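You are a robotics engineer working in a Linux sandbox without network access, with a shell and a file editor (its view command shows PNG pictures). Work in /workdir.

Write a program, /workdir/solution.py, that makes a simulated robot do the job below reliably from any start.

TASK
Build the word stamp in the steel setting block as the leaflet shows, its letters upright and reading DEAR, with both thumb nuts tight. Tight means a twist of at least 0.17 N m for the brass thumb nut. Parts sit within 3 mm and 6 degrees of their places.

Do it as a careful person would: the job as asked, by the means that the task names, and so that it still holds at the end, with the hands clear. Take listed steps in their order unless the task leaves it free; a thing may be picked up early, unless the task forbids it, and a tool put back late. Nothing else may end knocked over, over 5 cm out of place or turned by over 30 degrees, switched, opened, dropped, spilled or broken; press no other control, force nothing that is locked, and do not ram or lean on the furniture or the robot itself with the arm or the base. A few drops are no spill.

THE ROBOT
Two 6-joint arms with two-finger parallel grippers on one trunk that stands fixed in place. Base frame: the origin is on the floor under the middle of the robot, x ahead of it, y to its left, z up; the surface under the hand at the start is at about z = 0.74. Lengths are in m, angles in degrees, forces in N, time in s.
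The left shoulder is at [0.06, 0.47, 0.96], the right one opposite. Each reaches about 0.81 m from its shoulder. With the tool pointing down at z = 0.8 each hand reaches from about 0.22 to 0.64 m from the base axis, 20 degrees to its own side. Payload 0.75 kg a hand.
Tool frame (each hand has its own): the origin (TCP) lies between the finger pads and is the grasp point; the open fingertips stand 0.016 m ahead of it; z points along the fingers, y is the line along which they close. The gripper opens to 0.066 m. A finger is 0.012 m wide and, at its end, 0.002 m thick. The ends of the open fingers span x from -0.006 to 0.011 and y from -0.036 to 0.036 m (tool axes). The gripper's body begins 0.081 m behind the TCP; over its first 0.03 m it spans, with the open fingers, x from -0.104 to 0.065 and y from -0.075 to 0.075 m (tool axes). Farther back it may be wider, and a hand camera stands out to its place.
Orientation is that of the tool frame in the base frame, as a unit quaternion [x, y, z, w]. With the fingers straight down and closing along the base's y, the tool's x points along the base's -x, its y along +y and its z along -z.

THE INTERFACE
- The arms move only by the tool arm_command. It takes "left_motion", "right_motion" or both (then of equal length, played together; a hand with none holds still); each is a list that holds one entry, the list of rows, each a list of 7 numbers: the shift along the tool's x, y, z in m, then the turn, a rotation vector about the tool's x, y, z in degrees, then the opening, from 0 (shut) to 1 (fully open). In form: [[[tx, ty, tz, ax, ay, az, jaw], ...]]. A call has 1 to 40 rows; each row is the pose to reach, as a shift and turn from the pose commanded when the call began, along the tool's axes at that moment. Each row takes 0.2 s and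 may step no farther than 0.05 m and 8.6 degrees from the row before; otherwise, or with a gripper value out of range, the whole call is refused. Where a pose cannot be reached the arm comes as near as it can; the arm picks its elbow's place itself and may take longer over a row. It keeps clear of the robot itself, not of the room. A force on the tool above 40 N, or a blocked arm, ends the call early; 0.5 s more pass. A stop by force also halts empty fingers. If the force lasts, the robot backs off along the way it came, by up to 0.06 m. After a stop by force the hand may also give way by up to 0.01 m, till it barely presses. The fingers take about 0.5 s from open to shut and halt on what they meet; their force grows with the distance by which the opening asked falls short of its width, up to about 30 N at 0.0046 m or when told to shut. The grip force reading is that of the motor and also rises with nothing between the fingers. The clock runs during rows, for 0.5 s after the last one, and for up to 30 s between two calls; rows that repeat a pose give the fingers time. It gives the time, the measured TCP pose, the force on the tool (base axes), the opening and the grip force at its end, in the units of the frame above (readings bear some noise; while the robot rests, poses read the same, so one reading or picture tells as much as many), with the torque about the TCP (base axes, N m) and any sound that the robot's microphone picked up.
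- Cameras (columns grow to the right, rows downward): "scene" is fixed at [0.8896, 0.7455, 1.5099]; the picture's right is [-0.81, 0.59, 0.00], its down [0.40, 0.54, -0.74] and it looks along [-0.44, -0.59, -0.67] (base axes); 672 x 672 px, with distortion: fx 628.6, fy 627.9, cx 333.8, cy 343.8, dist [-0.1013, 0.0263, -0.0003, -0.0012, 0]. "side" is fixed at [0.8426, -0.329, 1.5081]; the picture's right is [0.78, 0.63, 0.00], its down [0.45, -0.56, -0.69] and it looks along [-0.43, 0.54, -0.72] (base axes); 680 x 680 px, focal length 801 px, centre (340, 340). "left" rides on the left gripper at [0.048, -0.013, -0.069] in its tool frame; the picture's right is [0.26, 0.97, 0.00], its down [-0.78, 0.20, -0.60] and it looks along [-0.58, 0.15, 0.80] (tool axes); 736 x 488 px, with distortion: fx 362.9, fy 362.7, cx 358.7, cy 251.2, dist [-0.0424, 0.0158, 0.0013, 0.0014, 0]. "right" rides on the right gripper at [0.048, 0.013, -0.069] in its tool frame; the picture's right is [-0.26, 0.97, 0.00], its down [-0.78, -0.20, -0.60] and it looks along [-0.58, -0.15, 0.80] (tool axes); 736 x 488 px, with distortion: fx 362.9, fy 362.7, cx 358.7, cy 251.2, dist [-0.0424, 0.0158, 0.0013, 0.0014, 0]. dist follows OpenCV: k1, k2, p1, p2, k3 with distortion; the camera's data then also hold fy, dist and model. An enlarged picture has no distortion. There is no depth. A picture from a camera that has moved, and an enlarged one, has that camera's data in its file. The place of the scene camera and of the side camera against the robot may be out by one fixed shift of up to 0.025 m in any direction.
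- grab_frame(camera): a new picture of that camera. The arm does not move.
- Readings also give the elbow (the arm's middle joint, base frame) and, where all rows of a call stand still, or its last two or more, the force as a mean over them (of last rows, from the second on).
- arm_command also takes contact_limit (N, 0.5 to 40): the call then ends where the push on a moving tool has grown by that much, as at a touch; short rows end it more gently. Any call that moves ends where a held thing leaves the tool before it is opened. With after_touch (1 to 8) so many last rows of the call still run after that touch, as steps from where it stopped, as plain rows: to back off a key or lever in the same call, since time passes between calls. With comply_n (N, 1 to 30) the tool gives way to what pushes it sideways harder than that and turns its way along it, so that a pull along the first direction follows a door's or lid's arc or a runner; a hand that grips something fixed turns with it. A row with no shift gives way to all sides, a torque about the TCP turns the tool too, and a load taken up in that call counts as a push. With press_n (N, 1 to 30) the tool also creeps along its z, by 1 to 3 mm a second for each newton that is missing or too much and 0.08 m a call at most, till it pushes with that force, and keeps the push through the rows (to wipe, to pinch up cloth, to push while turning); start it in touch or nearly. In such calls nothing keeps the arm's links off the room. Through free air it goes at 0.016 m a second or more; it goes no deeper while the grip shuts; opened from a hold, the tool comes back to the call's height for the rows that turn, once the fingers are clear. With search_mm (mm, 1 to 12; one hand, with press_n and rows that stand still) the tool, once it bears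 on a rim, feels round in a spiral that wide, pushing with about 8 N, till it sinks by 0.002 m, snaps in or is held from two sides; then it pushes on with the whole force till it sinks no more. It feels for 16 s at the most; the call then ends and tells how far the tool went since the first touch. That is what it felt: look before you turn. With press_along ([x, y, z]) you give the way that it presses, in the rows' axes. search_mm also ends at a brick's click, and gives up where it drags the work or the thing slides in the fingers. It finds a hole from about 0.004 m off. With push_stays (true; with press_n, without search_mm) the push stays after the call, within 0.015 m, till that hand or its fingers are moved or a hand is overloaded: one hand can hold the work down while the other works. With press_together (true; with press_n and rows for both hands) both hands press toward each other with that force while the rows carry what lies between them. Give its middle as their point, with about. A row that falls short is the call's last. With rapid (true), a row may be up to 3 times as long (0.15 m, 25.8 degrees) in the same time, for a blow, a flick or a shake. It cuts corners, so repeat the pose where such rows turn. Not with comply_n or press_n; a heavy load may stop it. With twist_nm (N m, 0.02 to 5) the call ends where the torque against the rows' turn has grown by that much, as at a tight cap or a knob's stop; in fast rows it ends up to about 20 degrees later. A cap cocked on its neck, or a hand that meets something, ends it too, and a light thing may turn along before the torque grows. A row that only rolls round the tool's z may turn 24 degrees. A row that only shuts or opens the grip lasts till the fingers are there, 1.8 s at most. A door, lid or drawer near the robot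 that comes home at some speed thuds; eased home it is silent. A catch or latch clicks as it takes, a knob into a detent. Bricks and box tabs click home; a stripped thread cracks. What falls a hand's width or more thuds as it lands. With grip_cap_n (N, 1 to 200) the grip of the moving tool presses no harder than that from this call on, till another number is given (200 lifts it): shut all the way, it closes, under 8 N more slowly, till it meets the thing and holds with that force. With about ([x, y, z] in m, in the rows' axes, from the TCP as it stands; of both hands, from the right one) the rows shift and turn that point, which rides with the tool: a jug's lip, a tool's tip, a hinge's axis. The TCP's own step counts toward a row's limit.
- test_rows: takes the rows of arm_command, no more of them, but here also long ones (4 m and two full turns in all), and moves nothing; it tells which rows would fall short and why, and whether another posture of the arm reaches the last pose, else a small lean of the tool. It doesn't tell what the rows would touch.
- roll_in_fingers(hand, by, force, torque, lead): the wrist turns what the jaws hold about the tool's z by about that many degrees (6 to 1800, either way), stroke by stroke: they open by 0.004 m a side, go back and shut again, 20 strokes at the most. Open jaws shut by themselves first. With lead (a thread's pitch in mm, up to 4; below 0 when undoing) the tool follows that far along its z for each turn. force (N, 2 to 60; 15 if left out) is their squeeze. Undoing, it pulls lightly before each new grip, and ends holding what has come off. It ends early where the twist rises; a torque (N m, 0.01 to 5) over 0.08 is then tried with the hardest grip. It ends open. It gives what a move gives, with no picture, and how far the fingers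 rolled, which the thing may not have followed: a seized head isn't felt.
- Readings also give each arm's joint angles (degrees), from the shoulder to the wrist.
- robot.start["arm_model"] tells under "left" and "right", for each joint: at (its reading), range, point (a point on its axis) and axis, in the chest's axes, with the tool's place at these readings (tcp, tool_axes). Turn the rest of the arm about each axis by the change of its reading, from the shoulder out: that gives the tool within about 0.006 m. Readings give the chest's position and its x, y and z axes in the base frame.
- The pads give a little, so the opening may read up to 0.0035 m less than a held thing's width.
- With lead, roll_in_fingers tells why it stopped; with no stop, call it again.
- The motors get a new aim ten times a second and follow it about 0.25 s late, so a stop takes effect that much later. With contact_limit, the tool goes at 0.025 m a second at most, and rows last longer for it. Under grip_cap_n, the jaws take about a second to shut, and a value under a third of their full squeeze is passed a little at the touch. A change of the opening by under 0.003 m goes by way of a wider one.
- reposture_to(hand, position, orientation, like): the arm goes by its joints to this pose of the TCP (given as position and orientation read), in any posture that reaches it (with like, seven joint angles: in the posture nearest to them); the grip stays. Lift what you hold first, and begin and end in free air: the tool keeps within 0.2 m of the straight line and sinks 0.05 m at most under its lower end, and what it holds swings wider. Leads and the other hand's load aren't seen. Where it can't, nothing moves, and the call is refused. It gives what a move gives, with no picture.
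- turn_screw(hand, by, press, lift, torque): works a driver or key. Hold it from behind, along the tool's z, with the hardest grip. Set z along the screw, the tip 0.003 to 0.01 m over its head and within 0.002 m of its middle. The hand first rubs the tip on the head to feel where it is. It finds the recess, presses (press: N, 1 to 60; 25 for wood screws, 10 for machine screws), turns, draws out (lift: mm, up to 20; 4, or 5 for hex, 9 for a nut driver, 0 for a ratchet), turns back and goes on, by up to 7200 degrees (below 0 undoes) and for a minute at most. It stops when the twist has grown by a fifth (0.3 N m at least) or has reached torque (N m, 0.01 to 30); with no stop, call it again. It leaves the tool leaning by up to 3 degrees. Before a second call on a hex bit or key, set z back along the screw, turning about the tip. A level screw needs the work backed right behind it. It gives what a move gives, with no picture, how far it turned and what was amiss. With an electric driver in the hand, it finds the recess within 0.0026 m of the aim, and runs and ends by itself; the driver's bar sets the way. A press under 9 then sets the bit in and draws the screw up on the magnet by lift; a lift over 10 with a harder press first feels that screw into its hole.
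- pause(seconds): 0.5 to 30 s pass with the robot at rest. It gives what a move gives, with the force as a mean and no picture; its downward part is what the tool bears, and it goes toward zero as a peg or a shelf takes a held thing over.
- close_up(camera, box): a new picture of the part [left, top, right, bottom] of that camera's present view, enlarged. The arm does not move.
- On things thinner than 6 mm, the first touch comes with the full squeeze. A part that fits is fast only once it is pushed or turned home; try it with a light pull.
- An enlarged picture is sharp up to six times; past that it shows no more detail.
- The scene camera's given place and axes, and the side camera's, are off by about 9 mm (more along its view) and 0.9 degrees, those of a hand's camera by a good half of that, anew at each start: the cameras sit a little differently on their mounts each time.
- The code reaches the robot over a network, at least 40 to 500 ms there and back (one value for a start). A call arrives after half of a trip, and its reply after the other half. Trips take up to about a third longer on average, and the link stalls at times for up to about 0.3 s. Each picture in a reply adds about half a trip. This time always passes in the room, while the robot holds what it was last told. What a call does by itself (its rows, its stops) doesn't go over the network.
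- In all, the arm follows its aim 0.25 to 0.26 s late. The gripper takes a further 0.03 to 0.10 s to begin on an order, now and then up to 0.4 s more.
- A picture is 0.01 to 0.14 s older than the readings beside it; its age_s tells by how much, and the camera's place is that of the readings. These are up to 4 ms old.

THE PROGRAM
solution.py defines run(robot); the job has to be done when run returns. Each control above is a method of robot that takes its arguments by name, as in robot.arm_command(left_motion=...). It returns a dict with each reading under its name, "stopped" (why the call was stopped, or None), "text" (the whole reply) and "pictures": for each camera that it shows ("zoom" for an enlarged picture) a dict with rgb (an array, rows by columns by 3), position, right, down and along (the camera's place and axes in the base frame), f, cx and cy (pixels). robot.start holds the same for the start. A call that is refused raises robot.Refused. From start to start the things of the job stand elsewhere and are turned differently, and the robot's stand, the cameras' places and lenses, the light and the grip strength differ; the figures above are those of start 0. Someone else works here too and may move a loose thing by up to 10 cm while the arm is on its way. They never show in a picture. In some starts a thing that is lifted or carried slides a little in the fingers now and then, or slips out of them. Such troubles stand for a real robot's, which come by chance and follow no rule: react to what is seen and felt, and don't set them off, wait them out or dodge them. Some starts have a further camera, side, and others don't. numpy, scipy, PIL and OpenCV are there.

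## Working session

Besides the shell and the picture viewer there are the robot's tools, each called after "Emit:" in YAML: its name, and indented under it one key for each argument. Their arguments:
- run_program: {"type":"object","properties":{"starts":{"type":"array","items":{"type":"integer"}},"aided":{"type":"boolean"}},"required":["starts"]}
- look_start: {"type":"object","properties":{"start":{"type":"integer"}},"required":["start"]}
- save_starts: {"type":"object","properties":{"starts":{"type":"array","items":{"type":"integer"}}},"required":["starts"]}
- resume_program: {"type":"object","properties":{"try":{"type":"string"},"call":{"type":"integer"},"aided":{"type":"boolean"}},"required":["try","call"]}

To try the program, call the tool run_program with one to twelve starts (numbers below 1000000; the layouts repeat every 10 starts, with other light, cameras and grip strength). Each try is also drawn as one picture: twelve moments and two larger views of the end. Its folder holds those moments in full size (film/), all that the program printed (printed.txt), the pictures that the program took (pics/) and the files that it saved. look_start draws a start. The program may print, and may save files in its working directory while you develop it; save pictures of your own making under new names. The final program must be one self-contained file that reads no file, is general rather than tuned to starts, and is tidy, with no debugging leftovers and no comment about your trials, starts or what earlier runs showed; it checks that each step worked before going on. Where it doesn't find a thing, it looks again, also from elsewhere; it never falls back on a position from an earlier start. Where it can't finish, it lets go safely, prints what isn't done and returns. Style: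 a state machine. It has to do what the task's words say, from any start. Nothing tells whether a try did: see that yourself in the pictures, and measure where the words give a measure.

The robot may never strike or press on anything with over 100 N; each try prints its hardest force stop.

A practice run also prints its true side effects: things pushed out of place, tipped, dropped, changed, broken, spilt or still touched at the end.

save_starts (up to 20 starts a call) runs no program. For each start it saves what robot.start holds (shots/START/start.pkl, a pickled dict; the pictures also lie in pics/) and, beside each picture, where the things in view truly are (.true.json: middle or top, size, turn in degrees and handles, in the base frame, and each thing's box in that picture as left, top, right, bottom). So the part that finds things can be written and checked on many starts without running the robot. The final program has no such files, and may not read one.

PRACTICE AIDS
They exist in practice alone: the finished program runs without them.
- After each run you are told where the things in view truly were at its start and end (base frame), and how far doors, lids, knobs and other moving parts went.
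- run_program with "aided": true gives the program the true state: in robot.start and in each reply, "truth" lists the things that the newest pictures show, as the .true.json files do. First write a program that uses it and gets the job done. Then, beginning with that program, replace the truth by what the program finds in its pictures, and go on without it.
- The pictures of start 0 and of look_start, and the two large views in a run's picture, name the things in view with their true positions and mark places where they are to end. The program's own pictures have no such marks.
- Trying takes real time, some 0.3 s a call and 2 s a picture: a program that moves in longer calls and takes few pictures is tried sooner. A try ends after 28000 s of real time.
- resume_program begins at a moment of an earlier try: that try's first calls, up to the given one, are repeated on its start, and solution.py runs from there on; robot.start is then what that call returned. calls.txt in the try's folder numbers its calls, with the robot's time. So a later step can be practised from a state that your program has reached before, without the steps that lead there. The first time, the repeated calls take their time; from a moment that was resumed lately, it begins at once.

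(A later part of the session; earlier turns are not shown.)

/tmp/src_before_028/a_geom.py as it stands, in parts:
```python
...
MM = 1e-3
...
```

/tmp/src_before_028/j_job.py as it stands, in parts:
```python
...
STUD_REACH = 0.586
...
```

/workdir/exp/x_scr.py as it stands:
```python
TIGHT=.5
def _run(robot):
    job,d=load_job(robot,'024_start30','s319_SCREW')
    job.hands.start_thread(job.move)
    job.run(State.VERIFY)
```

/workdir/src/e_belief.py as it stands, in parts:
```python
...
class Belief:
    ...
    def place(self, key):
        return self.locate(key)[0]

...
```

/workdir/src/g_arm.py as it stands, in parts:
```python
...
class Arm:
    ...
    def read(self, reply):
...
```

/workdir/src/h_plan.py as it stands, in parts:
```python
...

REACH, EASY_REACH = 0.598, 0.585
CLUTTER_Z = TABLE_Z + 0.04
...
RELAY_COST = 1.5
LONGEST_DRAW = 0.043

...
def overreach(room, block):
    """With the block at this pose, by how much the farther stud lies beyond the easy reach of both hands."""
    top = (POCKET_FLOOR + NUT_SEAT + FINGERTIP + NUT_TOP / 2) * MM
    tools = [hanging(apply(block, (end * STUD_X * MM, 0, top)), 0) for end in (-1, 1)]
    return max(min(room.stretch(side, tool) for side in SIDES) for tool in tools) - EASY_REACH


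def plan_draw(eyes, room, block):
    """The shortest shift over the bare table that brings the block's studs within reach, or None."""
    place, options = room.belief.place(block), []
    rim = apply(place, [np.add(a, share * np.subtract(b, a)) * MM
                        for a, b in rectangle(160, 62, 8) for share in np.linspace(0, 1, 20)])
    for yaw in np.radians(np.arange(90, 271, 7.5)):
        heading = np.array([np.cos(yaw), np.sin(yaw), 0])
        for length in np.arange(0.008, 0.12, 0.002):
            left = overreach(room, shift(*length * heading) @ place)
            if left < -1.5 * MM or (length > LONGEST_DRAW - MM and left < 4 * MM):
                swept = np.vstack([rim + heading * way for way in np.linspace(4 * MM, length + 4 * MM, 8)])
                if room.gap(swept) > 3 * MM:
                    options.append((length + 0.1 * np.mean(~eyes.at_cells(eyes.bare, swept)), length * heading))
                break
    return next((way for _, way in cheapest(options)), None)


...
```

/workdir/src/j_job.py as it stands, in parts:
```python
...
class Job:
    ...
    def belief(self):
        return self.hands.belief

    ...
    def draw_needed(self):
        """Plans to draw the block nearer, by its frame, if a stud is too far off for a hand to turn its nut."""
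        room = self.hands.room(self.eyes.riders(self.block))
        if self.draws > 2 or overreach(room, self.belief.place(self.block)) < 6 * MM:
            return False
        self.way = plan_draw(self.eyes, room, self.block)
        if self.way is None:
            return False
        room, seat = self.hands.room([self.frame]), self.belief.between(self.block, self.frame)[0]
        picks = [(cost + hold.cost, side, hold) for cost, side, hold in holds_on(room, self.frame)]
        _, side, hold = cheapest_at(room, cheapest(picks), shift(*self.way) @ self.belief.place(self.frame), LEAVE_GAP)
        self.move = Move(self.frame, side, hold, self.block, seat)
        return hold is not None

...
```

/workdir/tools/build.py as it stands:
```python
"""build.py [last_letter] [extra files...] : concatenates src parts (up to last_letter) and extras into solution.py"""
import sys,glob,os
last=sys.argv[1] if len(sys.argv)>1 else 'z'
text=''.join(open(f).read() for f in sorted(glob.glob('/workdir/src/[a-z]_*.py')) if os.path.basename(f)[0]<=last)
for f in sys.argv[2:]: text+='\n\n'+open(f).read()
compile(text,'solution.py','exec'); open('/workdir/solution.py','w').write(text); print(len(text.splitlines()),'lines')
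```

```bash
cd /workdir && python - <<'E'
def sub(f,a,b):
    s=open(f).read(); assert s.count(a)==1,(f,a,s.count(a)); open(f,'w').write(s.replace(a,b))
f='src/h_plan.py'
sub(f,"REACH, EASY_REACH = 0.598, 0.585","REACH, STUD_REACH, EASY_REACH = 0.6, 0.592, 0.585")
sub(f,"lies beyond the easy reach of both hands","lies beyond the reach of both hands")
sub(f,"for tool in tools) - EASY_REACH","for tool in tools) - STUD_REACH")
sub(f,"if left < -1.5 * MM or (length > LONGEST_DRAW - MM and left < 4 * MM):","if left < 0 or (length > LONGEST_DRAW and left < 3 * MM):")
sub(f,"LONGEST_DRAW = 0.043","LONGEST_DRAW = 0.039")
sub('src/j_job.py',"self.belief.place(self.block)) < 6 * MM","self.belief.place(self.block)) < 4 * MM")
E
python tools/build.py z tools/devlog.py exp/x_scr.py
```

```text
2151 lines
```

Emit:
resume_program:
  try: "024_start30"
  call: 319

```text
start 30: the program crashed; ended at 610 s after 1 calls; force stops 0; side effects: stamp nut2 is still touched; picture: runs/030_start30/film.png
truly, at the start (base frame, m): steel setting block middle [0.481, 0.105, 0.748], turned -102.0 degrees; letter frame middle [0.368, 0.099, 0.765], turned 87.0 degrees; letter block middle [0.478, 0.227, 0.756], turned -171.0 degrees; letter block middle [0.331, -0.166, 0.756], turned -86.0 degrees; letter block middle [0.314, 0.216, 0.756], turned 6.0 degrees; letter block middle [0.297, -0.02, 0.756], turned -150.0 degrees; red stamp handle middle [0.493, -0.062, 0.768], turned 17.0 degrees; brass thumb nut middle [0.442, -0.136, 0.747], turned -88.0 degrees; brass thumb nut middle [0.289, 0.085, 0.747], turned -176.0 degrees; teal cipher disc middle [0.39, -0.205, 0.746], turned 12.0 degrees; white end cap middle [0.315, -0.215, 0.75], turned 90.0 degrees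; yellow cipher disc middle [0.47, -0.205, 0.746], turned 137.0 degrees; pencil middle [0.621, -0.04, 0.827], turned 91.0 degrees; colored pencil middle [0.621, -0.031, 0.826], turned 90.0 degrees; colored pencil middle [0.621, -0.023, 0.827], turned 89.0 degrees; red cipher disc middle [0.39, -0.285, 0.746], turned -176.0 degrees
truly, at the end (base frame, m): steel setting block middle [0.48, 0.106, 0.748], turned -101.0 degrees; letter frame middle [0.48, 0.106, 0.775], turned 79.0 degrees; letter block middle [0.486, 0.138, 0.763], turned -101.0 degrees; letter block middle [0.482, 0.116, 0.763], turned -101.0 degrees; letter block middle [0.477, 0.095, 0.763], turned -101.0 degrees; letter block middle [0.473, 0.075, 0.763], turned -101.0 degrees; red stamp handle middle [0.48, 0.106, 0.807], turned 79.0 degrees; brass thumb nut middle [0.442, -0.136, 0.747], turned -88.0 degrees; brass thumb nut middle [0.49, 0.159, 0.801], turned -174.0 degrees; used-up tape core middle [0.545, 0.22, 0.749], turned 90.0 degrees; black pen middle [0.632, 0.146, 0.745], turned 22.0 degrees; tape spool middle [0.617, 0.061, 0.784], turned 160.0 degrees; tape roll middle [0.621, 0.06, 0.783], turned 160.0 degrees; tape dispenser middle [0.618, 0.061, 0.768], turned 160.0 degrees; ink pad lid middle [0.571, 0.31, 0.743], turned to 178.0 degrees (shut 0.0, open 178.0); pen cap middle [0.654, 0.091, 0.745], turned 22.0 degrees
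truly, parts that move: ink pad lid turns from 0 (shut) to 178 (open) degrees: 178 at the start, 178 to 178 on the way, 178 at the end
Traceback (most recent call last):
  File "solution.py", line 2143, in run
    try: _run(robot)
         ~~~~^^^^^^^
  File "solution.py", line 2150, in _run
    job.hands.start_thread(job.move)
    ~~~~~~~~~~~~~~~~~~~~~~^^^^^^^^^^
  File "solution.py", line 1713, in start_thread
    self.roll(move, self.level(move), first)
    ~~~~~~~~~^^^^^^^^^^^^^^^^^^^^^^^^^^^^^^^
  File "solution.py", line 2054, in g
    r=f(self,*a,**k)
  File "solution.py", line 1675, in roll
    self.check(move.side, arm.roll(q, stop))
                          ~~~~~~~~^^^^^^^^^
  File "solution.py", line 1073, in roll
    return self.visit(aims + aims[-1:] * 2)
           ~~~~~~~~~~^^^^^^^^^^^^^^^^^^^^^^
  File "solution.py", line 1040, in visit
    before, stopped = self.q, self.rows([step_of(back @ tool_at(self.sign, aim)) for aim in aims])
                              ~~~~~~~~~^^^^^^^^^^^^^^^^^^^^^^^^^^^^^^^^^^^^^^^^^^^^^^^^^^^^^^^^^^^
  File "solution.py", line 1022, in rows
    return self.call('arm_command', **{self.side + '_motion': [rows]}, **options)['stopped']
           ~~~~~~~~~^^^^^^^^^^^^^^^^^^^^^^^^^^^^^^^^^^^^^^^^^^^^^^^^^^^^^^^^^^^^^
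  File "solution.py", line 2053, in g
    if before: before(self,*a,**k)
               ~~~~~~^^^^^^^^^^^^^
  File "solution.py", line 2063, in <lambda>
    _wrap(Arm,'call',_call,lambda s,c,**k:_flush())
                                          ~~~~~~^^
  File "solution.py", line 2049, in _flush
    im=overlay(eyes); cv2.putText(im,name,(5,20),0,.6,(0,255,255),2); cv2.imwrite(name+'.jpg',im)
  File "solution.py", line 2043, in overlay
    if B.knows(p): im=draw(eyes.picture,[(p.look.shape,B.between(eyes.camera,p)[0])],eyes.screens(B,p),im)
                                                                                     ~~~~~~~~~~~~^^^^^
  File "solution.py", line 830, in screens
    for part in self.parts if part not in but and belief.knows(part)]
                              ^^^^^^^^^^^^^^^
TypeError: argument of type 'Part' is not iterable
```

```bash
cd /workdir && ls src tools exp runs && wc -l src/*.py && grep -n "screens" tools/*.py src/*.py
```

```text
exp:
base.py
c1.py
c1a.py
c1b.py
c1c.py
dims.py
err.py
err2.py
err3.py
fing.py
fing2.py
glyph.py
glyph2.py
leaf.py
m1.py
m1a.py
m1b.py
m2.py
m3.py
m3a.py
m3b.py
m4.py
m4a.py
m5.py
m5a.py
m6.py
m6a.py
m7.py
m7a.py
t_bare.py
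t_cal.py
t_find.py
t_frame.py
t_leaf.py
t_plan.py
t_plan2.py
t_plan3.py
t_rect.py
t_replay.py
t_survey.py
t_zoom.py
tt12.pkl
tt2.pkl
tt22.pkl
x_back.py
x_ins.py
x_meas.py
x_scr.py
x_shift.py

runs:
002_start16
003_start1
004_start11
005_start11
005_start21
006_start6
007_start12
007_start2
007_start22
008_start12
009_start13
010_start20
010_start23
010_start24
010_start25
010_start27
010_start28
010_start29
011_start24
011_start29
012_start24
012_start29
013_start34
013_start39
014_start49
015_start49
016_start48
016_start49
016_start59
016_start69
017_start49
018_start34
018_start49
019_start49
020_start30
020_start39
021_start30
021_start39
022_start30
023_start30
024_start30
024_start39
025_start39
026_start39
027_start39
027_start45
028_start30
029_start30
030_start30

src:
a_geom.py
b_vision.py
c_kin.py
d_parts.py
e_belief.py
f_eyes.py
g_arm.py
h_plan.py
i_skills.py
j_job.py

tools:
brief.py
build.py
dev.py
devlog.py
mont.py
pk.py
plot.py
  179 src/a_geom.py
  225 src/b_vision.py
   51 src/c_kin.py
  194 src/d_parts.py
  144 src/e_belief.py
  175 src/f_eyes.py
  157 src/g_arm.py
  211 src/h_plan.py
  411 src/i_skills.py
  275 src/j_job.py
 2022 total
tools/dev.py:24:        if B.knows(p): im=draw(eyes.picture,[(p.look.shape,B.between(eyes.camera,p)[0])],scale,eyes.screens(B,p),im)
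tools/devlog.py:19:        if B.knows(p): im=draw(eyes.picture,[(p.look.shape,B.between(eyes.camera,p)[0])],eyes.screens(B,p),im)
src/f_eyes.py:32:    def screens(self, belief, but=()):
src/f_eyes.py:63:        shape, others = part.look.shape, self.screens(belief, [part])
src/f_eyes.py:100:                      self.screens(self.belief, [part]), 1)
src/f_eyes.py:122:        others, best = self.screens(self.belief, self.riders(part)), None
src/f_eyes.py:163:        fingers, *parts = [(solids, place, 5 * MM) for solids, place, _ in self.screens(self.belief, self.parts[-1:])]
```

```bash
cd /workdir && cat tools/devlog.py exp/x_scr.py
```

```text
# ---- dev logging (appended at build time only)
import sys,pickle,time,traceback,os
np.set_printoptions(precision=2,suppress=True,linewidth=200)
_LOG=open('log.txt','w'); _N=[0]; _J=[None]
def log(*a): print(*a,file=_LOG,flush=True)
def S6(T): return step_of(T)*[1e3,1e3,1e3,57.296,57.296,57.296]
def draw(pic,items,others=(),img=None):
    im=np.ascontiguousarray(pic.rgb[:,:,::-1].astype(np.uint8)) if img is None else img
    for shape,place in items:
        e=Edges(pic,shape,place,others,3,piece_px=9)
        if not e.count: continue
        g,w=e.match(np.zeros(e.count),1.0)
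        for p,ww in zip(e.origin,w):
            cv2.circle(im,tuple(int(round(v*16)) for v in p),14,(0,255,0) if ww>0.15 else (255,0,255),-1,cv2.LINE_AA,4)
    return im
def overlay(eyes):
    B=eyes.belief; im=draw(eyes.picture,[(eyes.fingers,B.between(eyes.camera,eyes.side)[0])])
    for p in eyes.parts:
        if B.knows(p): im=draw(eyes.picture,[(p.look.shape,B.between(eyes.camera,p)[0])],eyes.screens(B,p),im)
    return im
_pend=[None]
def _flush():
    if _pend[0]:
        eyes,name=_pend[0]; _pend[0]=None
        im=overlay(eyes); cv2.putText(im,name,(5,20),0,.6,(0,255,255),2); cv2.imwrite(name+'.jpg',im)
def _wrap(cls,name,after=None,before=None):
    f=getattr(cls,name)
    def g(self,*a,**k):
        if before: before(self,*a,**k)
        r=f(self,*a,**k)
        if after: after(self,r,*a,**k)
        return r
    setattr(cls,name,g)
def _call(self,r,control,**k):
    _N[0]+=1
    if control not in('grab_frame','close_up'):
        log('   #%d t%.0f %s %s xyz'%(_N[0],r['clock'],self.side[0],control[:4]),self.tool[:3,3]*1e3,'F',np.array(r.get(self.side+'_mean force',r[self.side+'_ft_force'])),'w %.1f'%(self.opening*1e3),'g %.0f'%r[self.side+'_gripper_force'],r['stopped'] or '', *[l for l in r['text'].split('\n') if 'sound' in l or 'heard' in l])
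    if control=='roll_in_fingers': log(r['text'])
_wrap(Arm,'call',_call,lambda s,c,**k:_flush())
_wrap(Arm,'picture',lambda s,r,*a:_N.__setitem__(0,_N[0]+1),lambda s,*a:_flush())
_L={}
_wrap(Sight,'__init__',lambda s,r,*a:_L.__setitem__('s',s))
_wrap(Belief,'learn',lambda s,r,*a:_L.__setitem__('chi',r))
def _look(self,r,side):
    _pend[0]=(self.eyes,'v%03d'%_N[0]); log('  look v%03d'%_N[0],side)
    B=self.eyes.belief; P=self.parts; ix=lambda k:P.index(k) if k in P else k
    pickle.dump(dict(x=B.x,cov=B.cov,support={ix(k):ix(v) for k,v in B.support.items()},base={ix(k):v for k,v in B.base.items()},joints=B.joints,side=side,opening=self.arms[side].opening,bare=np.packbits(self.eyes.bare),truth=self.arms[side].reply.get('truth')),open('v%03d.pkl'%_N[0],'wb'))
_wrap(Hands,'look',_look)
def _rel(self,part):
    B=self.belief
    if not B.knows(part): return ''
    return '%s %s'%(B.support[part],S6(B.between(B.support[part],part)[0]))
_sight=Eyes.sight
def _s(self,belief,part,slack,pinned=False,least=.3):
    r=_sight(self,belief,part,slack,pinned,least); s=_L['s']
    if not pinned and s.count and (slack.any() or (not r and s.share>least)): log('     sight',part,'ok' if r else 'NO','%.2f/%.2f'%(s.score,s.share),'moved',S6(inv(belief.between(self.camera,part)[0])@s.place))
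    return r
Eyes.sight=_s
_wrap(Eyes,'track',lambda s,r,p,*a,**k:r and log('      ->',p,'on',_rel(s,p),'chi %.0f'%_L['chi']))
_wrap(Eyes,'agrees',lambda s,r,p,*a:r or log('      surprise',p,'%.0f'%_L['chi']))
def _roll(s,r,move,h,a):
    arm=s.arms[move.side]; log('      roll q5 %.0f twist %.3f T %.3f h %.1f level %.1f'%(arm.q[5],arm.twist(),arm.torque,s.height(move)*1e3,s.level(move)*1e3),'nut in hand',s.belief.between(move.side,move.part)[0][:2,3]*1e3)
_wrap(Hands,'roll',_roll)
_wrap(Hands,'wind_back',lambda s,r,move,*a:log('      wound h %.2f'%(s.height(move)*1e3),'handle',_rel(s,s.parts[2]),'block',S6(s.belief.place(s.parts[0]))[[0,1,5]]))
_wrap(Hands,'sector',lambda s,r,*a:log('      sector',np.array(r)))
_wrap(Hands,'draw',None,lambda s,m,way:log('      draw',way*1e3))
_wrap(Hands,'insert',lambda s,r,m,*a:log('      inserted',r,'%.1f'%(s.height(m)*1e3)))
_wrap(Job,'sits',lambda s,r,p:log('      sits',p,r,_rel(s,p)))
_wrap(Arm,'trim',None,lambda s,c:log('      trim',c))
_wrap(Eyes,'find',lambda s,r,p,*a,**k:log('     find',p,r,*(['%.2f/%.2f'%(_L['s'].score,_L['s'].share),_rel(s,p)] if r else [])))
_wrap(Eyes,'gauge_fingers',lambda s,r:log('     gauge',r))
_OFF=['']
_wrap(Hands,'offset',lambda s,r,key,goal:log('      off',key,r[0]*1e3,np.degrees(r[1])) if sys._getframe(2).f_code.co_name in('lower','centre') else None)
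def _mv(m): return 'None' if m is None or m.hold is None else '%s %s hold %s -> %s %s'%(m.part,m.side,np.r_[m.hold.tool[:3,3]*1e3,yaw_of(m.hold.tool@turn('y',180)),angle_between(m.hold.tool[:3,2],-UP)],m.support,S6(m.place))
def _dump(job,state):
    B=job.eyes.belief; P=job.parts; ix=lambda k:P.index(k) if k in P else k; m=job.move
    plain=lambda o:{k:v for k,v in vars(o).items() if isinstance(v,(int,float,str,set,np.ndarray,np.floating))}
    pickle.dump(dict(x=B.x,cov=B.cov,support={ix(k):ix(v) for k,v in B.support.items()},base={ix(k):v for k,v in B.base.items()},joints=B.joints,bare=np.packbits(job.eyes.bare),
        arms={s:plain(a) for s,a in job.hands.arms.items()},hands=plain(job.hands),lost={ix(k):v for k,v in job.hands.lost.items()},steps=[(ix(p),w.name) for p,w in job.steps],job=plain(job),state=state,
        move=m and (ix(m.part),m.side,m.part.holds.index(m.hold) if m.hold in m.part.holds else 0,ix(m.support),m.place)),open('s%03d_%s.pkl'%(_N[0],state),'wb'))
class _Start:
    """robot whose start holds what a fresh Arm needs"""
    def __init__(s,robot,run):
        import json
        s._r=robot; s.start=dict(robot.start); s.start['pictures']={}
        for side in SIDES:
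            d=json.load(open(run+'/pics/000_%s.json'%side)) if os.path.exists(run+'/pics/000_%s.json'%side) else json.load(open('/workdir/start0/pics/000_%s.json'%side)); d['rgb']=np.zeros((8,8,3)); s.start['pictures'][side]=d
    def __getattr__(s,k): return getattr(s._r,k)
def load_job(robot,run,name):
    run='/workdir/runs/'+run; d=pickle.load(open(run+'/'+name+'.pkl','rb')); job=Job(_Start(robot,run)); P=job.parts; ix=lambda k:P[k] if isinstance(k,int) else k
    B=job.eyes.belief; B.x,B.cov,B.joints=d['x'],d['cov'],d['joints']; _N[0]=int(name[1:4])
    B.support={ix(k):ix(v) for k,v in d['support'].items()}; B.base={ix(k):v for k,v in d['base'].items()}
    job.eyes.bare=np.unpackbits(d['bare'])[:job.eyes.bare.size].reshape(job.eyes.bare.shape)>0
    for s,a in job.hands.arms.items():
        a.mount=B.base[s,'mount']
        if 'arms' in d: vars(a).update({k:v for k,v in d['arms'][s].items() if k not in('q','tool')})
    if 'arms' in d:
        vars(job.hands).update(d['hands']); m=d['move']
        if 'steps' in d: job.steps=[(P[i],Work[w]) for i,w in d['steps']]; vars(job).update(d['job']); job.hands.lost={P[k]:v for k,v in d['lost'].items()}
        else: job.steps=job.steps[len(d['done']):]
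        if m:
            if isinstance(m[2],int): h=P[m[0]].holds[m[2]]
            else: h=Hold((0,0,0),0,0,0,0); vars(h).update(m[2])
            job.move=Move(P[m[0]],m[1],h,ix(m[3]),m[4])
        job.hands.look(m[1] if m else 'left')
    return job,d
for _st in State:
    if hasattr(Job,_st.name.lower()):
        _wrap(Job,_st.name.lower(),(lambda s,r:log('  move',_mv(s.move))) if _st.name=='CHOOSE' else None,(lambda n:lambda s:(log('==',n,s.move.part if s.move else '','at',_N[0],'cpu %.0f'%time.process_time()),_dump(s,n)))(_st.name))
_ti=Trouble.__init__
def _t(self,*a): log('!! TROUBLE',*a); _ti(self,*a)
Trouble.__init__=_t
_print=print
def print(*a,**k):
    _print(*a,**k)
    if 'file' not in k: log('>>',*a)
_run=run
def run(robot):
    try: _run(robot)
    finally: _flush()
TIGHT=.5
def _run(robot):
    job,d=load_job(robot,'024_start30','s319_SCREW')
    job.hands.start_thread(job.move)
    job.run(State.VERIFY)
```

```bash
cd /workdir && sed -i 's/eyes.screens(B,p)/eyes.screens(B,[p])/' tools/devlog.py tools/dev.py && python tools/build.py z tools/devlog.py exp/x_scr.py && cat src/i_skills.py
```

```text
2151 lines


# ---------------------------------------------------------------- skills

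PARKING = {'left': hanging((0.27, 0.36, 1.1), -15), 'right': hanging((0.28, -0.34, 1.07), 15)}
HUBS = {'left': (0.35, 0.08), 'right': (0.35, -0.1)}
TOUCH = 7.0
LIGHT_GRIP, SNUG, TIGHT = 10.0, 0.115, 0.28
STANDING = spread((6, 6, 0.1), (0.1, 0.1, 5))
ON_STUD = spread((0.3, 0.3, 0.5), 0.7)
IN_FINGERS, IN_SEAT, ASKEW = spread(2, 5), spread(1.5, 3), spread(5, 10)


def raised(place, height):
    return shift(z=height) @ place


class Hands:
    """What the arms do with the parts, guided by the hand cameras."""

    def __init__(self, robot, parts):
        self.parts, self.arms = parts, {side: Arm(robot, side) for side in SIDES}
        self.eyes = Eyes(parts, {side: arm.mount for side, arm in self.arms.items()})
        self.gauged, self.parked, self.lost = set(), set(), {}

    @property
    def belief(self):
        for side, arm in self.arms.items():
            if self.eyes.belief.joints.get(side) is not arm.q:
                self.eyes.belief.arm_at(side, arm.q)
        return self.eyes.belief

    def held(self, side):
        return next((part for part in self.parts if self.belief.support.get(part) == side), None)

    def room(self, but=()):
        return Room(self.belief, self.parts, list(but) + [self.held(side) for side in SIDES])

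    def lose(self, part):
        """Notes that a part has to be sought near where it was. One that carries others keeps its last pose."""
        self.lost[part] = self.belief.place(part)[:3, 3]
        if len(self.eyes.riders(part)) == 1:
            self.belief.forget(part)

    # ---- going about

    def path(self, side, tools, start=None):
        path = [self.arms[side].q if start is None else start]
        for tool in tools:
            path += line(SIDES[side], path[-1], self.belief.readings_for(side, tool))
        return path[1:]

    @staticmethod
    def check(side, stopped):
        if stopped:
            raise Trouble(f'the {side} arm was stopped: {stopped}')

    def go(self, side, *tools, free=True):
        self.check(side, self.arms[side].follow(self.path(side, tools), free))

    def travel(self, side, goal):
        """Takes the hand up, over and down to goal, as low as the things on the way allow."""
        for other in SIDES:
            if other != side:
                self.park(other)
        self.parked.discard(side)
        self.check(side, self.arms[side].follow(self.route(side, goal)))

    def route(self, side, goal):
        arm, room, part, start = self.arms[side], self.room(), self.held(side), self.belief.place(side)
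        load = apply(self.belief.between(side, part)[0], part.look.corners) if part else np.zeros((0, 3))
        lowest = np.vstack([load, (0, 0, FINGERTIP * MM)])
        floor = CLUTTER_Z + max(-(lowest @ tool[2, :3]).min() for tool in (start, goal))
        for height in floor + np.array([0, 0.025, 0.05, 0.09, 0.15, 0.27]):
            up, over = (raised(tool, max(0.0, height - tool[2, 3])) for tool in (start, goal))
            hub = [pose(tool[:3, :3], (*HUBS[side], tool[2, 3])) for tool in (up, over)]
            for stops in ([over], hub + [over]):
                rise = self.path(side, [up])
                across = self.path(side, stops, rise[-1])
                if room.passes(side, across, max(arm.opening, arm.jaw), load):
                    return rise + across + self.path(side, [goal], across[-1])
        raise Trouble(f'there is no free way for the {side} hand')

    def park(self, side):
        if side not in self.parked:
            self.check(side, self.arms[side].follow(self.route(side, PARKING[side])))
            self.parked.add(side)

    def rise(self):
        """Takes both hands straight up, over everything, and then to their parking places."""
        for arm in self.arms.values():
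            arm.anchor(joints_for(arm.sign, raised(arm.tool, max(0.0, 1.07 - arm.tool[2, 3]))))
        for side in sorted(SIDES, key=lambda side: -abs(self.arms[side].tool[1, 3])):
            self.arms[side].anchor(joints_for(SIDES[side], PARKING[side]))
            self.parked.add(side)

    def withdraw(self, side):
        """Lifts a hand clear of its work; it opens fully unless it holds a part."""
        arm = self.arms[side]
        self.go(side, raised(self.belief.place(side), 0.05))
        if not self.held(side):
            arm.grip(FULL_OPENING)
        if not arm.anchored:
            arm.anchor(arm.q)

    def back_off(self, side):
        """Takes a hand out of whatever it was doing; it keeps only a part that it still holds."""
        arm = self.arms[side]
        if self.held(side) and arm.opening < 12 * MM:
            self.lose(self.held(side))
        if not self.held(side):
            arm.grip(arm.opening + 2 * PICK_GAP)
        self.withdraw(side)

    # ---- looking

    def look(self, side):
        arm = self.arms[side]
        picture = arm.picture()
        self.eyes.show(side, picture, arm.q, arm.opening)
        if not self.held(side) and side not in self.gauged and self.eyes.gauge_fingers():
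            self.gauged.add(side)

    def track(self, part, least=0.3):
        """Updates a part from the last picture, seeking it farther off if it stood on the table."""
        support = self.belief.support[part]
        if support != TABLE:
            return self.eyes.track(part, IN_FINGERS if support in SIDES else IN_SEAT, least)
        return (self.eyes.track(part, STANDING, least)
                or self.eyes.find(part, around(self.belief.place(part)[:, 3], 0.12)))

    def confirm_all(self, but=()):
        """Sharpens the belief on the resting parts, and follows up loose ones that don't show where they should."""
        for part in self.parts[:-1]:
            if part not in but and self.belief.knows(part) and self.belief.support[part] not in SIDES:
                if not self.eyes.confirm(part) and self.belief.support[part] == TABLE and self.eyes.in_view(part):
                    self.track(part)

    def sight_anew(self, side, part, least=0.3):
        """Looks at a part and what it rests on; tells whether it still is about where it was believed to be."""
        before, stack = self.belief.place(part), self.belief.stack(part)
        self.look(side)
        if self.held(side):
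            self.track(self.held(side))
        self.confirm_all(but=stack)
        if not any([self.track(each, least) for each in stack]):
            self.lose(stack[0])
            raise Trouble(f'the {stack[0]} is not where it was')
        moved = step_of(inv(before) @ self.belief.place(part))
        return np.linalg.norm(moved[:3]) < 0.012 and np.degrees(np.linalg.norm(moved[3:])) < 12

    # ---- fine moves

    def offset(self, key, goal):
        """The shift and turn, in base axes, that take a hand or what it holds to goal."""
        now = self.belief.place(key)
        twist = rotvec(goal @ inv(now))
        if key not in SIDES and key.look.period == 1:
            twist = rotvec(swing(now[:3, 2], goal[:3, 2]))
        return goal[:3, 3] - now[:3, 3], twist

    def tool_for(self, side, key, goal):
        """The tool pose that brings key, the hand or what it holds, to goal."""
        point, twist = self.belief.place(key)[:3, 3], self.offset(key, goal)[1]
        return pose(rotation(twist), goal[:3, 3]) @ shift(*-point) @ self.belief.place(side)

    def centre(self, side, key, goal, tolerance):
        """Trims the wrist till key will pass through goal when the shoulder alone lowers the arm."""
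        arm = self.arms[side]
        for _ in range(4):
            way, twist = self.offset(key, goal)
            rates = jacobian(arm.sign, arm.q)
            rates[:3] += np.cross(rates[3:].T, self.belief.between(side, key)[0][:3, 3] @ arm.tool[:3, :3].T).T
            change = np.linalg.solve(rates[[0, 1, 2, 5]][:, [1, 3, 4, 5]], np.r_[way, twist[2]])[1:]
            miss = np.linalg.norm(rates[:2, 3:] @ change)
            if (miss < tolerance and abs(np.degrees(change[2])) < 0.45) or way[2] > -2 * MM:
                return
            self.check(side, arm.trim(np.clip(np.degrees(change), -4, 4)))

    def lower(self, side, key, goal, straight_from, beyond=0.0):
        """Lowers key to goal, or beyond it, till it meets something; tells how far over goal it ends."""
        for _ in range(30):
            height = -self.offset(key, goal)[0][2]
            if height + beyond < 0.8 * MM or self.arms[side].push > TOUCH:
                break
            straight = height < straight_from
            self.check(side, self.arms[side].sink(min(height + beyond, (3.0 if straight else 1.8) * MM), straight))
        return height

    # ---- pick and place

    def reach(self, move):
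        """Brings the open fingers round the part; False if it has moved so that a new plan is needed."""
        part, side, hold, arm = move.part, move.side, move.hold, self.arms[move.side]
        self.travel(side, raised(self.belief.place(part) @ hold.tool, 0.06))
        if not self.sight_anew(side, part):
            return False
        self.eyes.map_table()
        arm.jaw = min(hold.width + 2 * PICK_GAP, FULL_OPENING)
        self.go(side, *(raised(self.belief.place(part) @ hold.tool, height) for height in (0.045, 0.02)))
        if not self.sight_anew(side, part):
            self.withdraw(side)
            return False
        goal = self.belief.place(part) @ hold.tool
        self.go(side, raised(goal, 0.006))
        self.centre(side, side, goal, 0.9 * MM)
        if self.lower(side, side, goal, 0) > 4 * MM:
            raise Trouble(f'the fingers met something on their way down to the {part}')
        return True

    def pinch(self, move):
        arm = self.arms[move.side]
        arm.grip(0)
        if not -4.5 * MM < arm.opening - move.hold.width < 2 * MM:
            raise Trouble(f'the fingers closed to {arm.opening / MM:.1f} mm on the {move.part}')

    def grasp(self, move):
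        """Closes the fingers on the part, which from then on goes with the hand."""
        try:
            self.pinch(move)
        except Trouble:
            self.lose(move.part)
            raise
        slid = step_of(self.belief.between(move.side, move.part)[0] @ move.hold.tool) * (1, 0, 1, 0, 1, 0)
        place = pose_of(slid) @ inv(move.hold.tool)
        carry = adjoint(inv(place))
        self.belief.seat(move.part, move.side, place, carry @ spread((0.8, 0.4, 0.8), (1, 1, 0.8)) @ carry.T)

    def check_held(self, move):
        if self.arms[move.side].opening < move.hold.width - 6 * MM:
            self.lose(move.part)
            raise Trouble(f'the {move.part} has left the fingers')

    def goal(self, move):
        return self.belief.place(move.support) @ move.place

    def height(self, move):
        """How far the part is over its goal."""
        return -self.offset(move.part, self.goal(move))[0][2]

    def over_goal(self, move, height):
        """The tool pose at which the held part is this high over its goal."""
        return self.tool_for(move.side, move.part, raised(self.goal(move), height))

    def let_go(self, move):
        self.arms[move.side].grip(move.hold.width + 2 * LEAVE_GAP)
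        self.withdraw(move.side)

    def release(self, move, cov):
        """Leaves the part on its support, where it settles level."""
        place = self.belief.between(move.support, move.part)[0]
        level = pose(turn('z', yaw_of(place))[:3, :3], (*place[:2, 3], move.place[2, 3]))
        self.belief.seat(move.part, move.support, level, cov)
        self.let_go(move)

    def set_down(self, move):
        """Stands the held part on its spot of the table; False if that has been taken meanwhile."""
        self.travel(move.side, self.over_goal(move, 0.04))
        self.check_held(move)
        self.look(move.side)
        self.confirm_all()
        self.track(move.part)
        if self.room().gap(apply(self.goal(move), move.part.look.corners)) < 8 * MM:
            return False
        self.go(move.side, self.over_goal(move, 0.004))
        self.lower(move.side, move.part, self.goal(move), np.inf, beyond=4 * MM)
        self.check_held(move)
        self.release(move, spread((2, 2, 0.1), (0.1, 0.1, 3)))
        return True

    def vantage(self, move):
        """A tool pose near the goal from which the held part hides least of what it goes into."""
        over, room, arm = self.over_goal(move, move.part.mouth + 0.027), self.room(), self.arms[move.side]
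        load = apply(self.belief.between(move.side, move.part)[0], move.part.look.corners)
        options = [(0.5, over)]
        for x, y in itertools.product((0, -0.03, 0.03, 0.06), (0, -0.03, 0.03, -0.055, 0.055)):
            way = over[:3, :2] @ (x, y)
            tool = shift(*way[:2]) @ over
            if room.arm_cost(move.side, tool) < 3 and (x == y == 0 or room.passes(
                    move.side, [self.belief.readings_for(move.side, tool)], arm.opening, load)):
                options.append((self.eyes.doubt(move.support, move.side, tool) + 0.002 * np.hypot(x, y), tool))
        return cheapest(options)[0][1]

    def sight_fit(self, move):
        """Looks at the held part and at the little that shows of its seat."""
        self.check_held(move)
        self.look(move.side)
        self.track(move.part) or self.eyes.track(move.part, ASKEW)
        for other in self.eyes.riders(self.belief.stack(move.support)[0]):
            self.eyes.confirm(other, least=0.04)

    def insert(self, move, depth, seeks):
        """Lowers the held part into its seat; tells whether it got to within depth of it."""
        part, side = move.part, move.side
        self.go(side, self.over_goal(move, part.mouth + 0.024), self.over_goal(move, part.mouth + 0.009))
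        self.sight_fit(move)
        self.centre(side, part, raised(self.goal(move), part.mouth), 0.7 * MM)
        self.lower(side, part, self.goal(move), part.mouth - 2 * MM, beyond=3 * MM)
        for _ in range(seeks):
            if self.height(move) > depth:
                self.arms[side].seek(-self.belief.place(side)[2, :3])
        self.check_held(move)
        if self.height(move) > depth:
            self.sight_fit(move)
        return self.height(move) < depth

    def draw(self, move, way):
        """Pulls the block along way by the frame in its pocket. The soft arm has to aim well ahead."""
        side, block = move.side, move.support
        self.pinch(move)
        start, lead = self.belief.place(side), -1 * MM * UP
        for _ in range(24):
            gone = self.belief.place(side)[:3, 3] - start[:3, 3]
            left = (way - gone) * (1, 1, 0)
            if left @ unit(way) < 2 * MM or np.linalg.norm(lead - gone) > 0.045:
                break
            lead = lead + unit(left) * min(np.linalg.norm(left), 6 * MM)
            lead[2] += 1 * MM if self.arms[side].push > TOUCH else -np.clip(gone[2], 0, 2 * MM)
            self.go(side, shift(*lead) @ start, free=False)
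        self.belief.nudge(block, shift(*gone[:2]) @ self.belief.place(block), spread((2, 2, 0), (0, 0, 3)))
        self.go(side, self.belief.place(side), free=False)
        self.let_go(move)

    # ---- screwing

    def sector(self, move):
        """The last joint's angles between which the hand can stroke; the move's hold is turned to the first."""
        tool = self.goal(move) @ move.hold.tool
        first, last = self.room([move.part]).sector(move.side, tool)
        turned = SIDES[move.side] * (first - self.belief.readings_for(move.side, tool)[5])
        move.place = move.place @ turn('z', turned)
        return first, last

    def roll(self, move, height, angle):
        """Rolls the hand round the stud as for a nut at this height, till angle or till the nut resists."""
        arm, tool = self.arms[move.side], raised(self.goal(move), height) @ move.hold.tool
        q = self.belief.readings_for(move.side, tool)
        for stop in np.linspace(arm.aim[5], angle, int(abs(angle - arm.aim[5]) / 165) + 2)[1:]:
            self.check(move.side, arm.roll(q, stop))
            if np.linalg.norm(self.offset(move.side, tool)[0][:2]) > 8 * MM:
                raise Trouble(f'the hand was pushed off the {move.part}')
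            if arm.twist() > SNUG:
                return

    def level(self, move):
        """The height of the nut that the hand stands right for."""
        return -self.offset(move.side, self.goal(move) @ move.hold.tool)[0][2]

    def stroke(self, move, angle):
        """Turns the gripped nut with a light push; it goes down its thread as far as the plate lets it."""
        arm = self.arms[move.side]
        before = arm.q[5]
        self.roll(move, self.level(move) - 2.5 * MM, angle)
        turns = abs(arm.q[5] - before) / 360
        lower = min(turns * THREAD_PITCH * MM, self.height(move))
        self.belief.nudge(move.part, raised(self.belief.place(move.part), -lower), spread((0, 0, 0.3 * turns), 0))

    def wind_back(self, move, first, last):
        """Opens the fingers a little and brings them round the nut to where a stroke begins."""
        arm = self.arms[move.side]
        arm.grip(move.hold.width + 2 * STROKE_GAP)
        for _ in range(3):
            self.roll(move, self.height(move) + 1 * MM, first)
            arm.note_sag()
            self.look(move.side)
            self.confirm_all()
            wanted = raised(self.goal(move), self.height(move)) @ move.hold.tool
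            x, y, z = apply(inv(self.belief.place(move.side)), wanted[:3, 3]) / MM
            if -2.5 < x < 4 and abs(y) < 3 and -2.5 < z < 4.5:
                return
            self.roll(move, self.height(move) + 1 * MM, (first + last) / 2)
        raise Trouble(f'the fingers do not come to rest round the {move.part}')

    def start_thread(self, move):
        """Turns the held nut back on the end of its thread and then on, so that it takes."""
        first, last = self.sector(move)
        self.roll(move, self.level(move), first)
        self.belief.seat(move.part, move.support, raised(move.place, THREAD_LENGTH * MM), ON_STUD)
        self.stroke(move, last)
        self.let_go(move)

    def run_down(self, move, sector, gap):
        """Spins the nut down with a light grip, to this gap over the plate or till the fingers slip on it."""
        arm, (first, last) = self.arms[move.side], sector
        for _ in range(int(360 * (THREAD_LENGTH / THREAD_PITCH + 3) / (abs(last - first) + 10)) + 1):
            self.wind_back(move, first, last)
            left = 360 * (self.height(move) - gap) / (THREAD_PITCH * MM)
            if left < 90:
                return
            arm.grip(0, LIGHT_GRIP)
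            self.stroke(move, first + np.clip(last - first, -left, left))
            if arm.twist() > SNUG:
                return
        raise Trouble(f'the {move.part} does not come down')

    def tighten(self, move, sector):
        """Turns the nut on in small steps with the full grip, till it takes the twist of a tight one."""
        arm, (first, last) = self.arms[move.side], sector
        for _ in range(3):
            self.wind_back(move, first, last)
            self.pinch(move)
            for angle in np.arange(first, last, -2 * arm.sign)[1:]:
                self.roll(move, 0, angle)
                if arm.twist() > TIGHT and arm.torque > 0.8 * TIGHT:
                    return arm.torque
        raise Trouble(f'the {move.part} does not get tight')

    def ease_off(self, move):
        """Takes the twist out of the wrist and lets go of the nut."""
        self.roll(move, self.height(move) + 1 * MM, self.arms[move.side].q[5])
        self.let_go(move)
```

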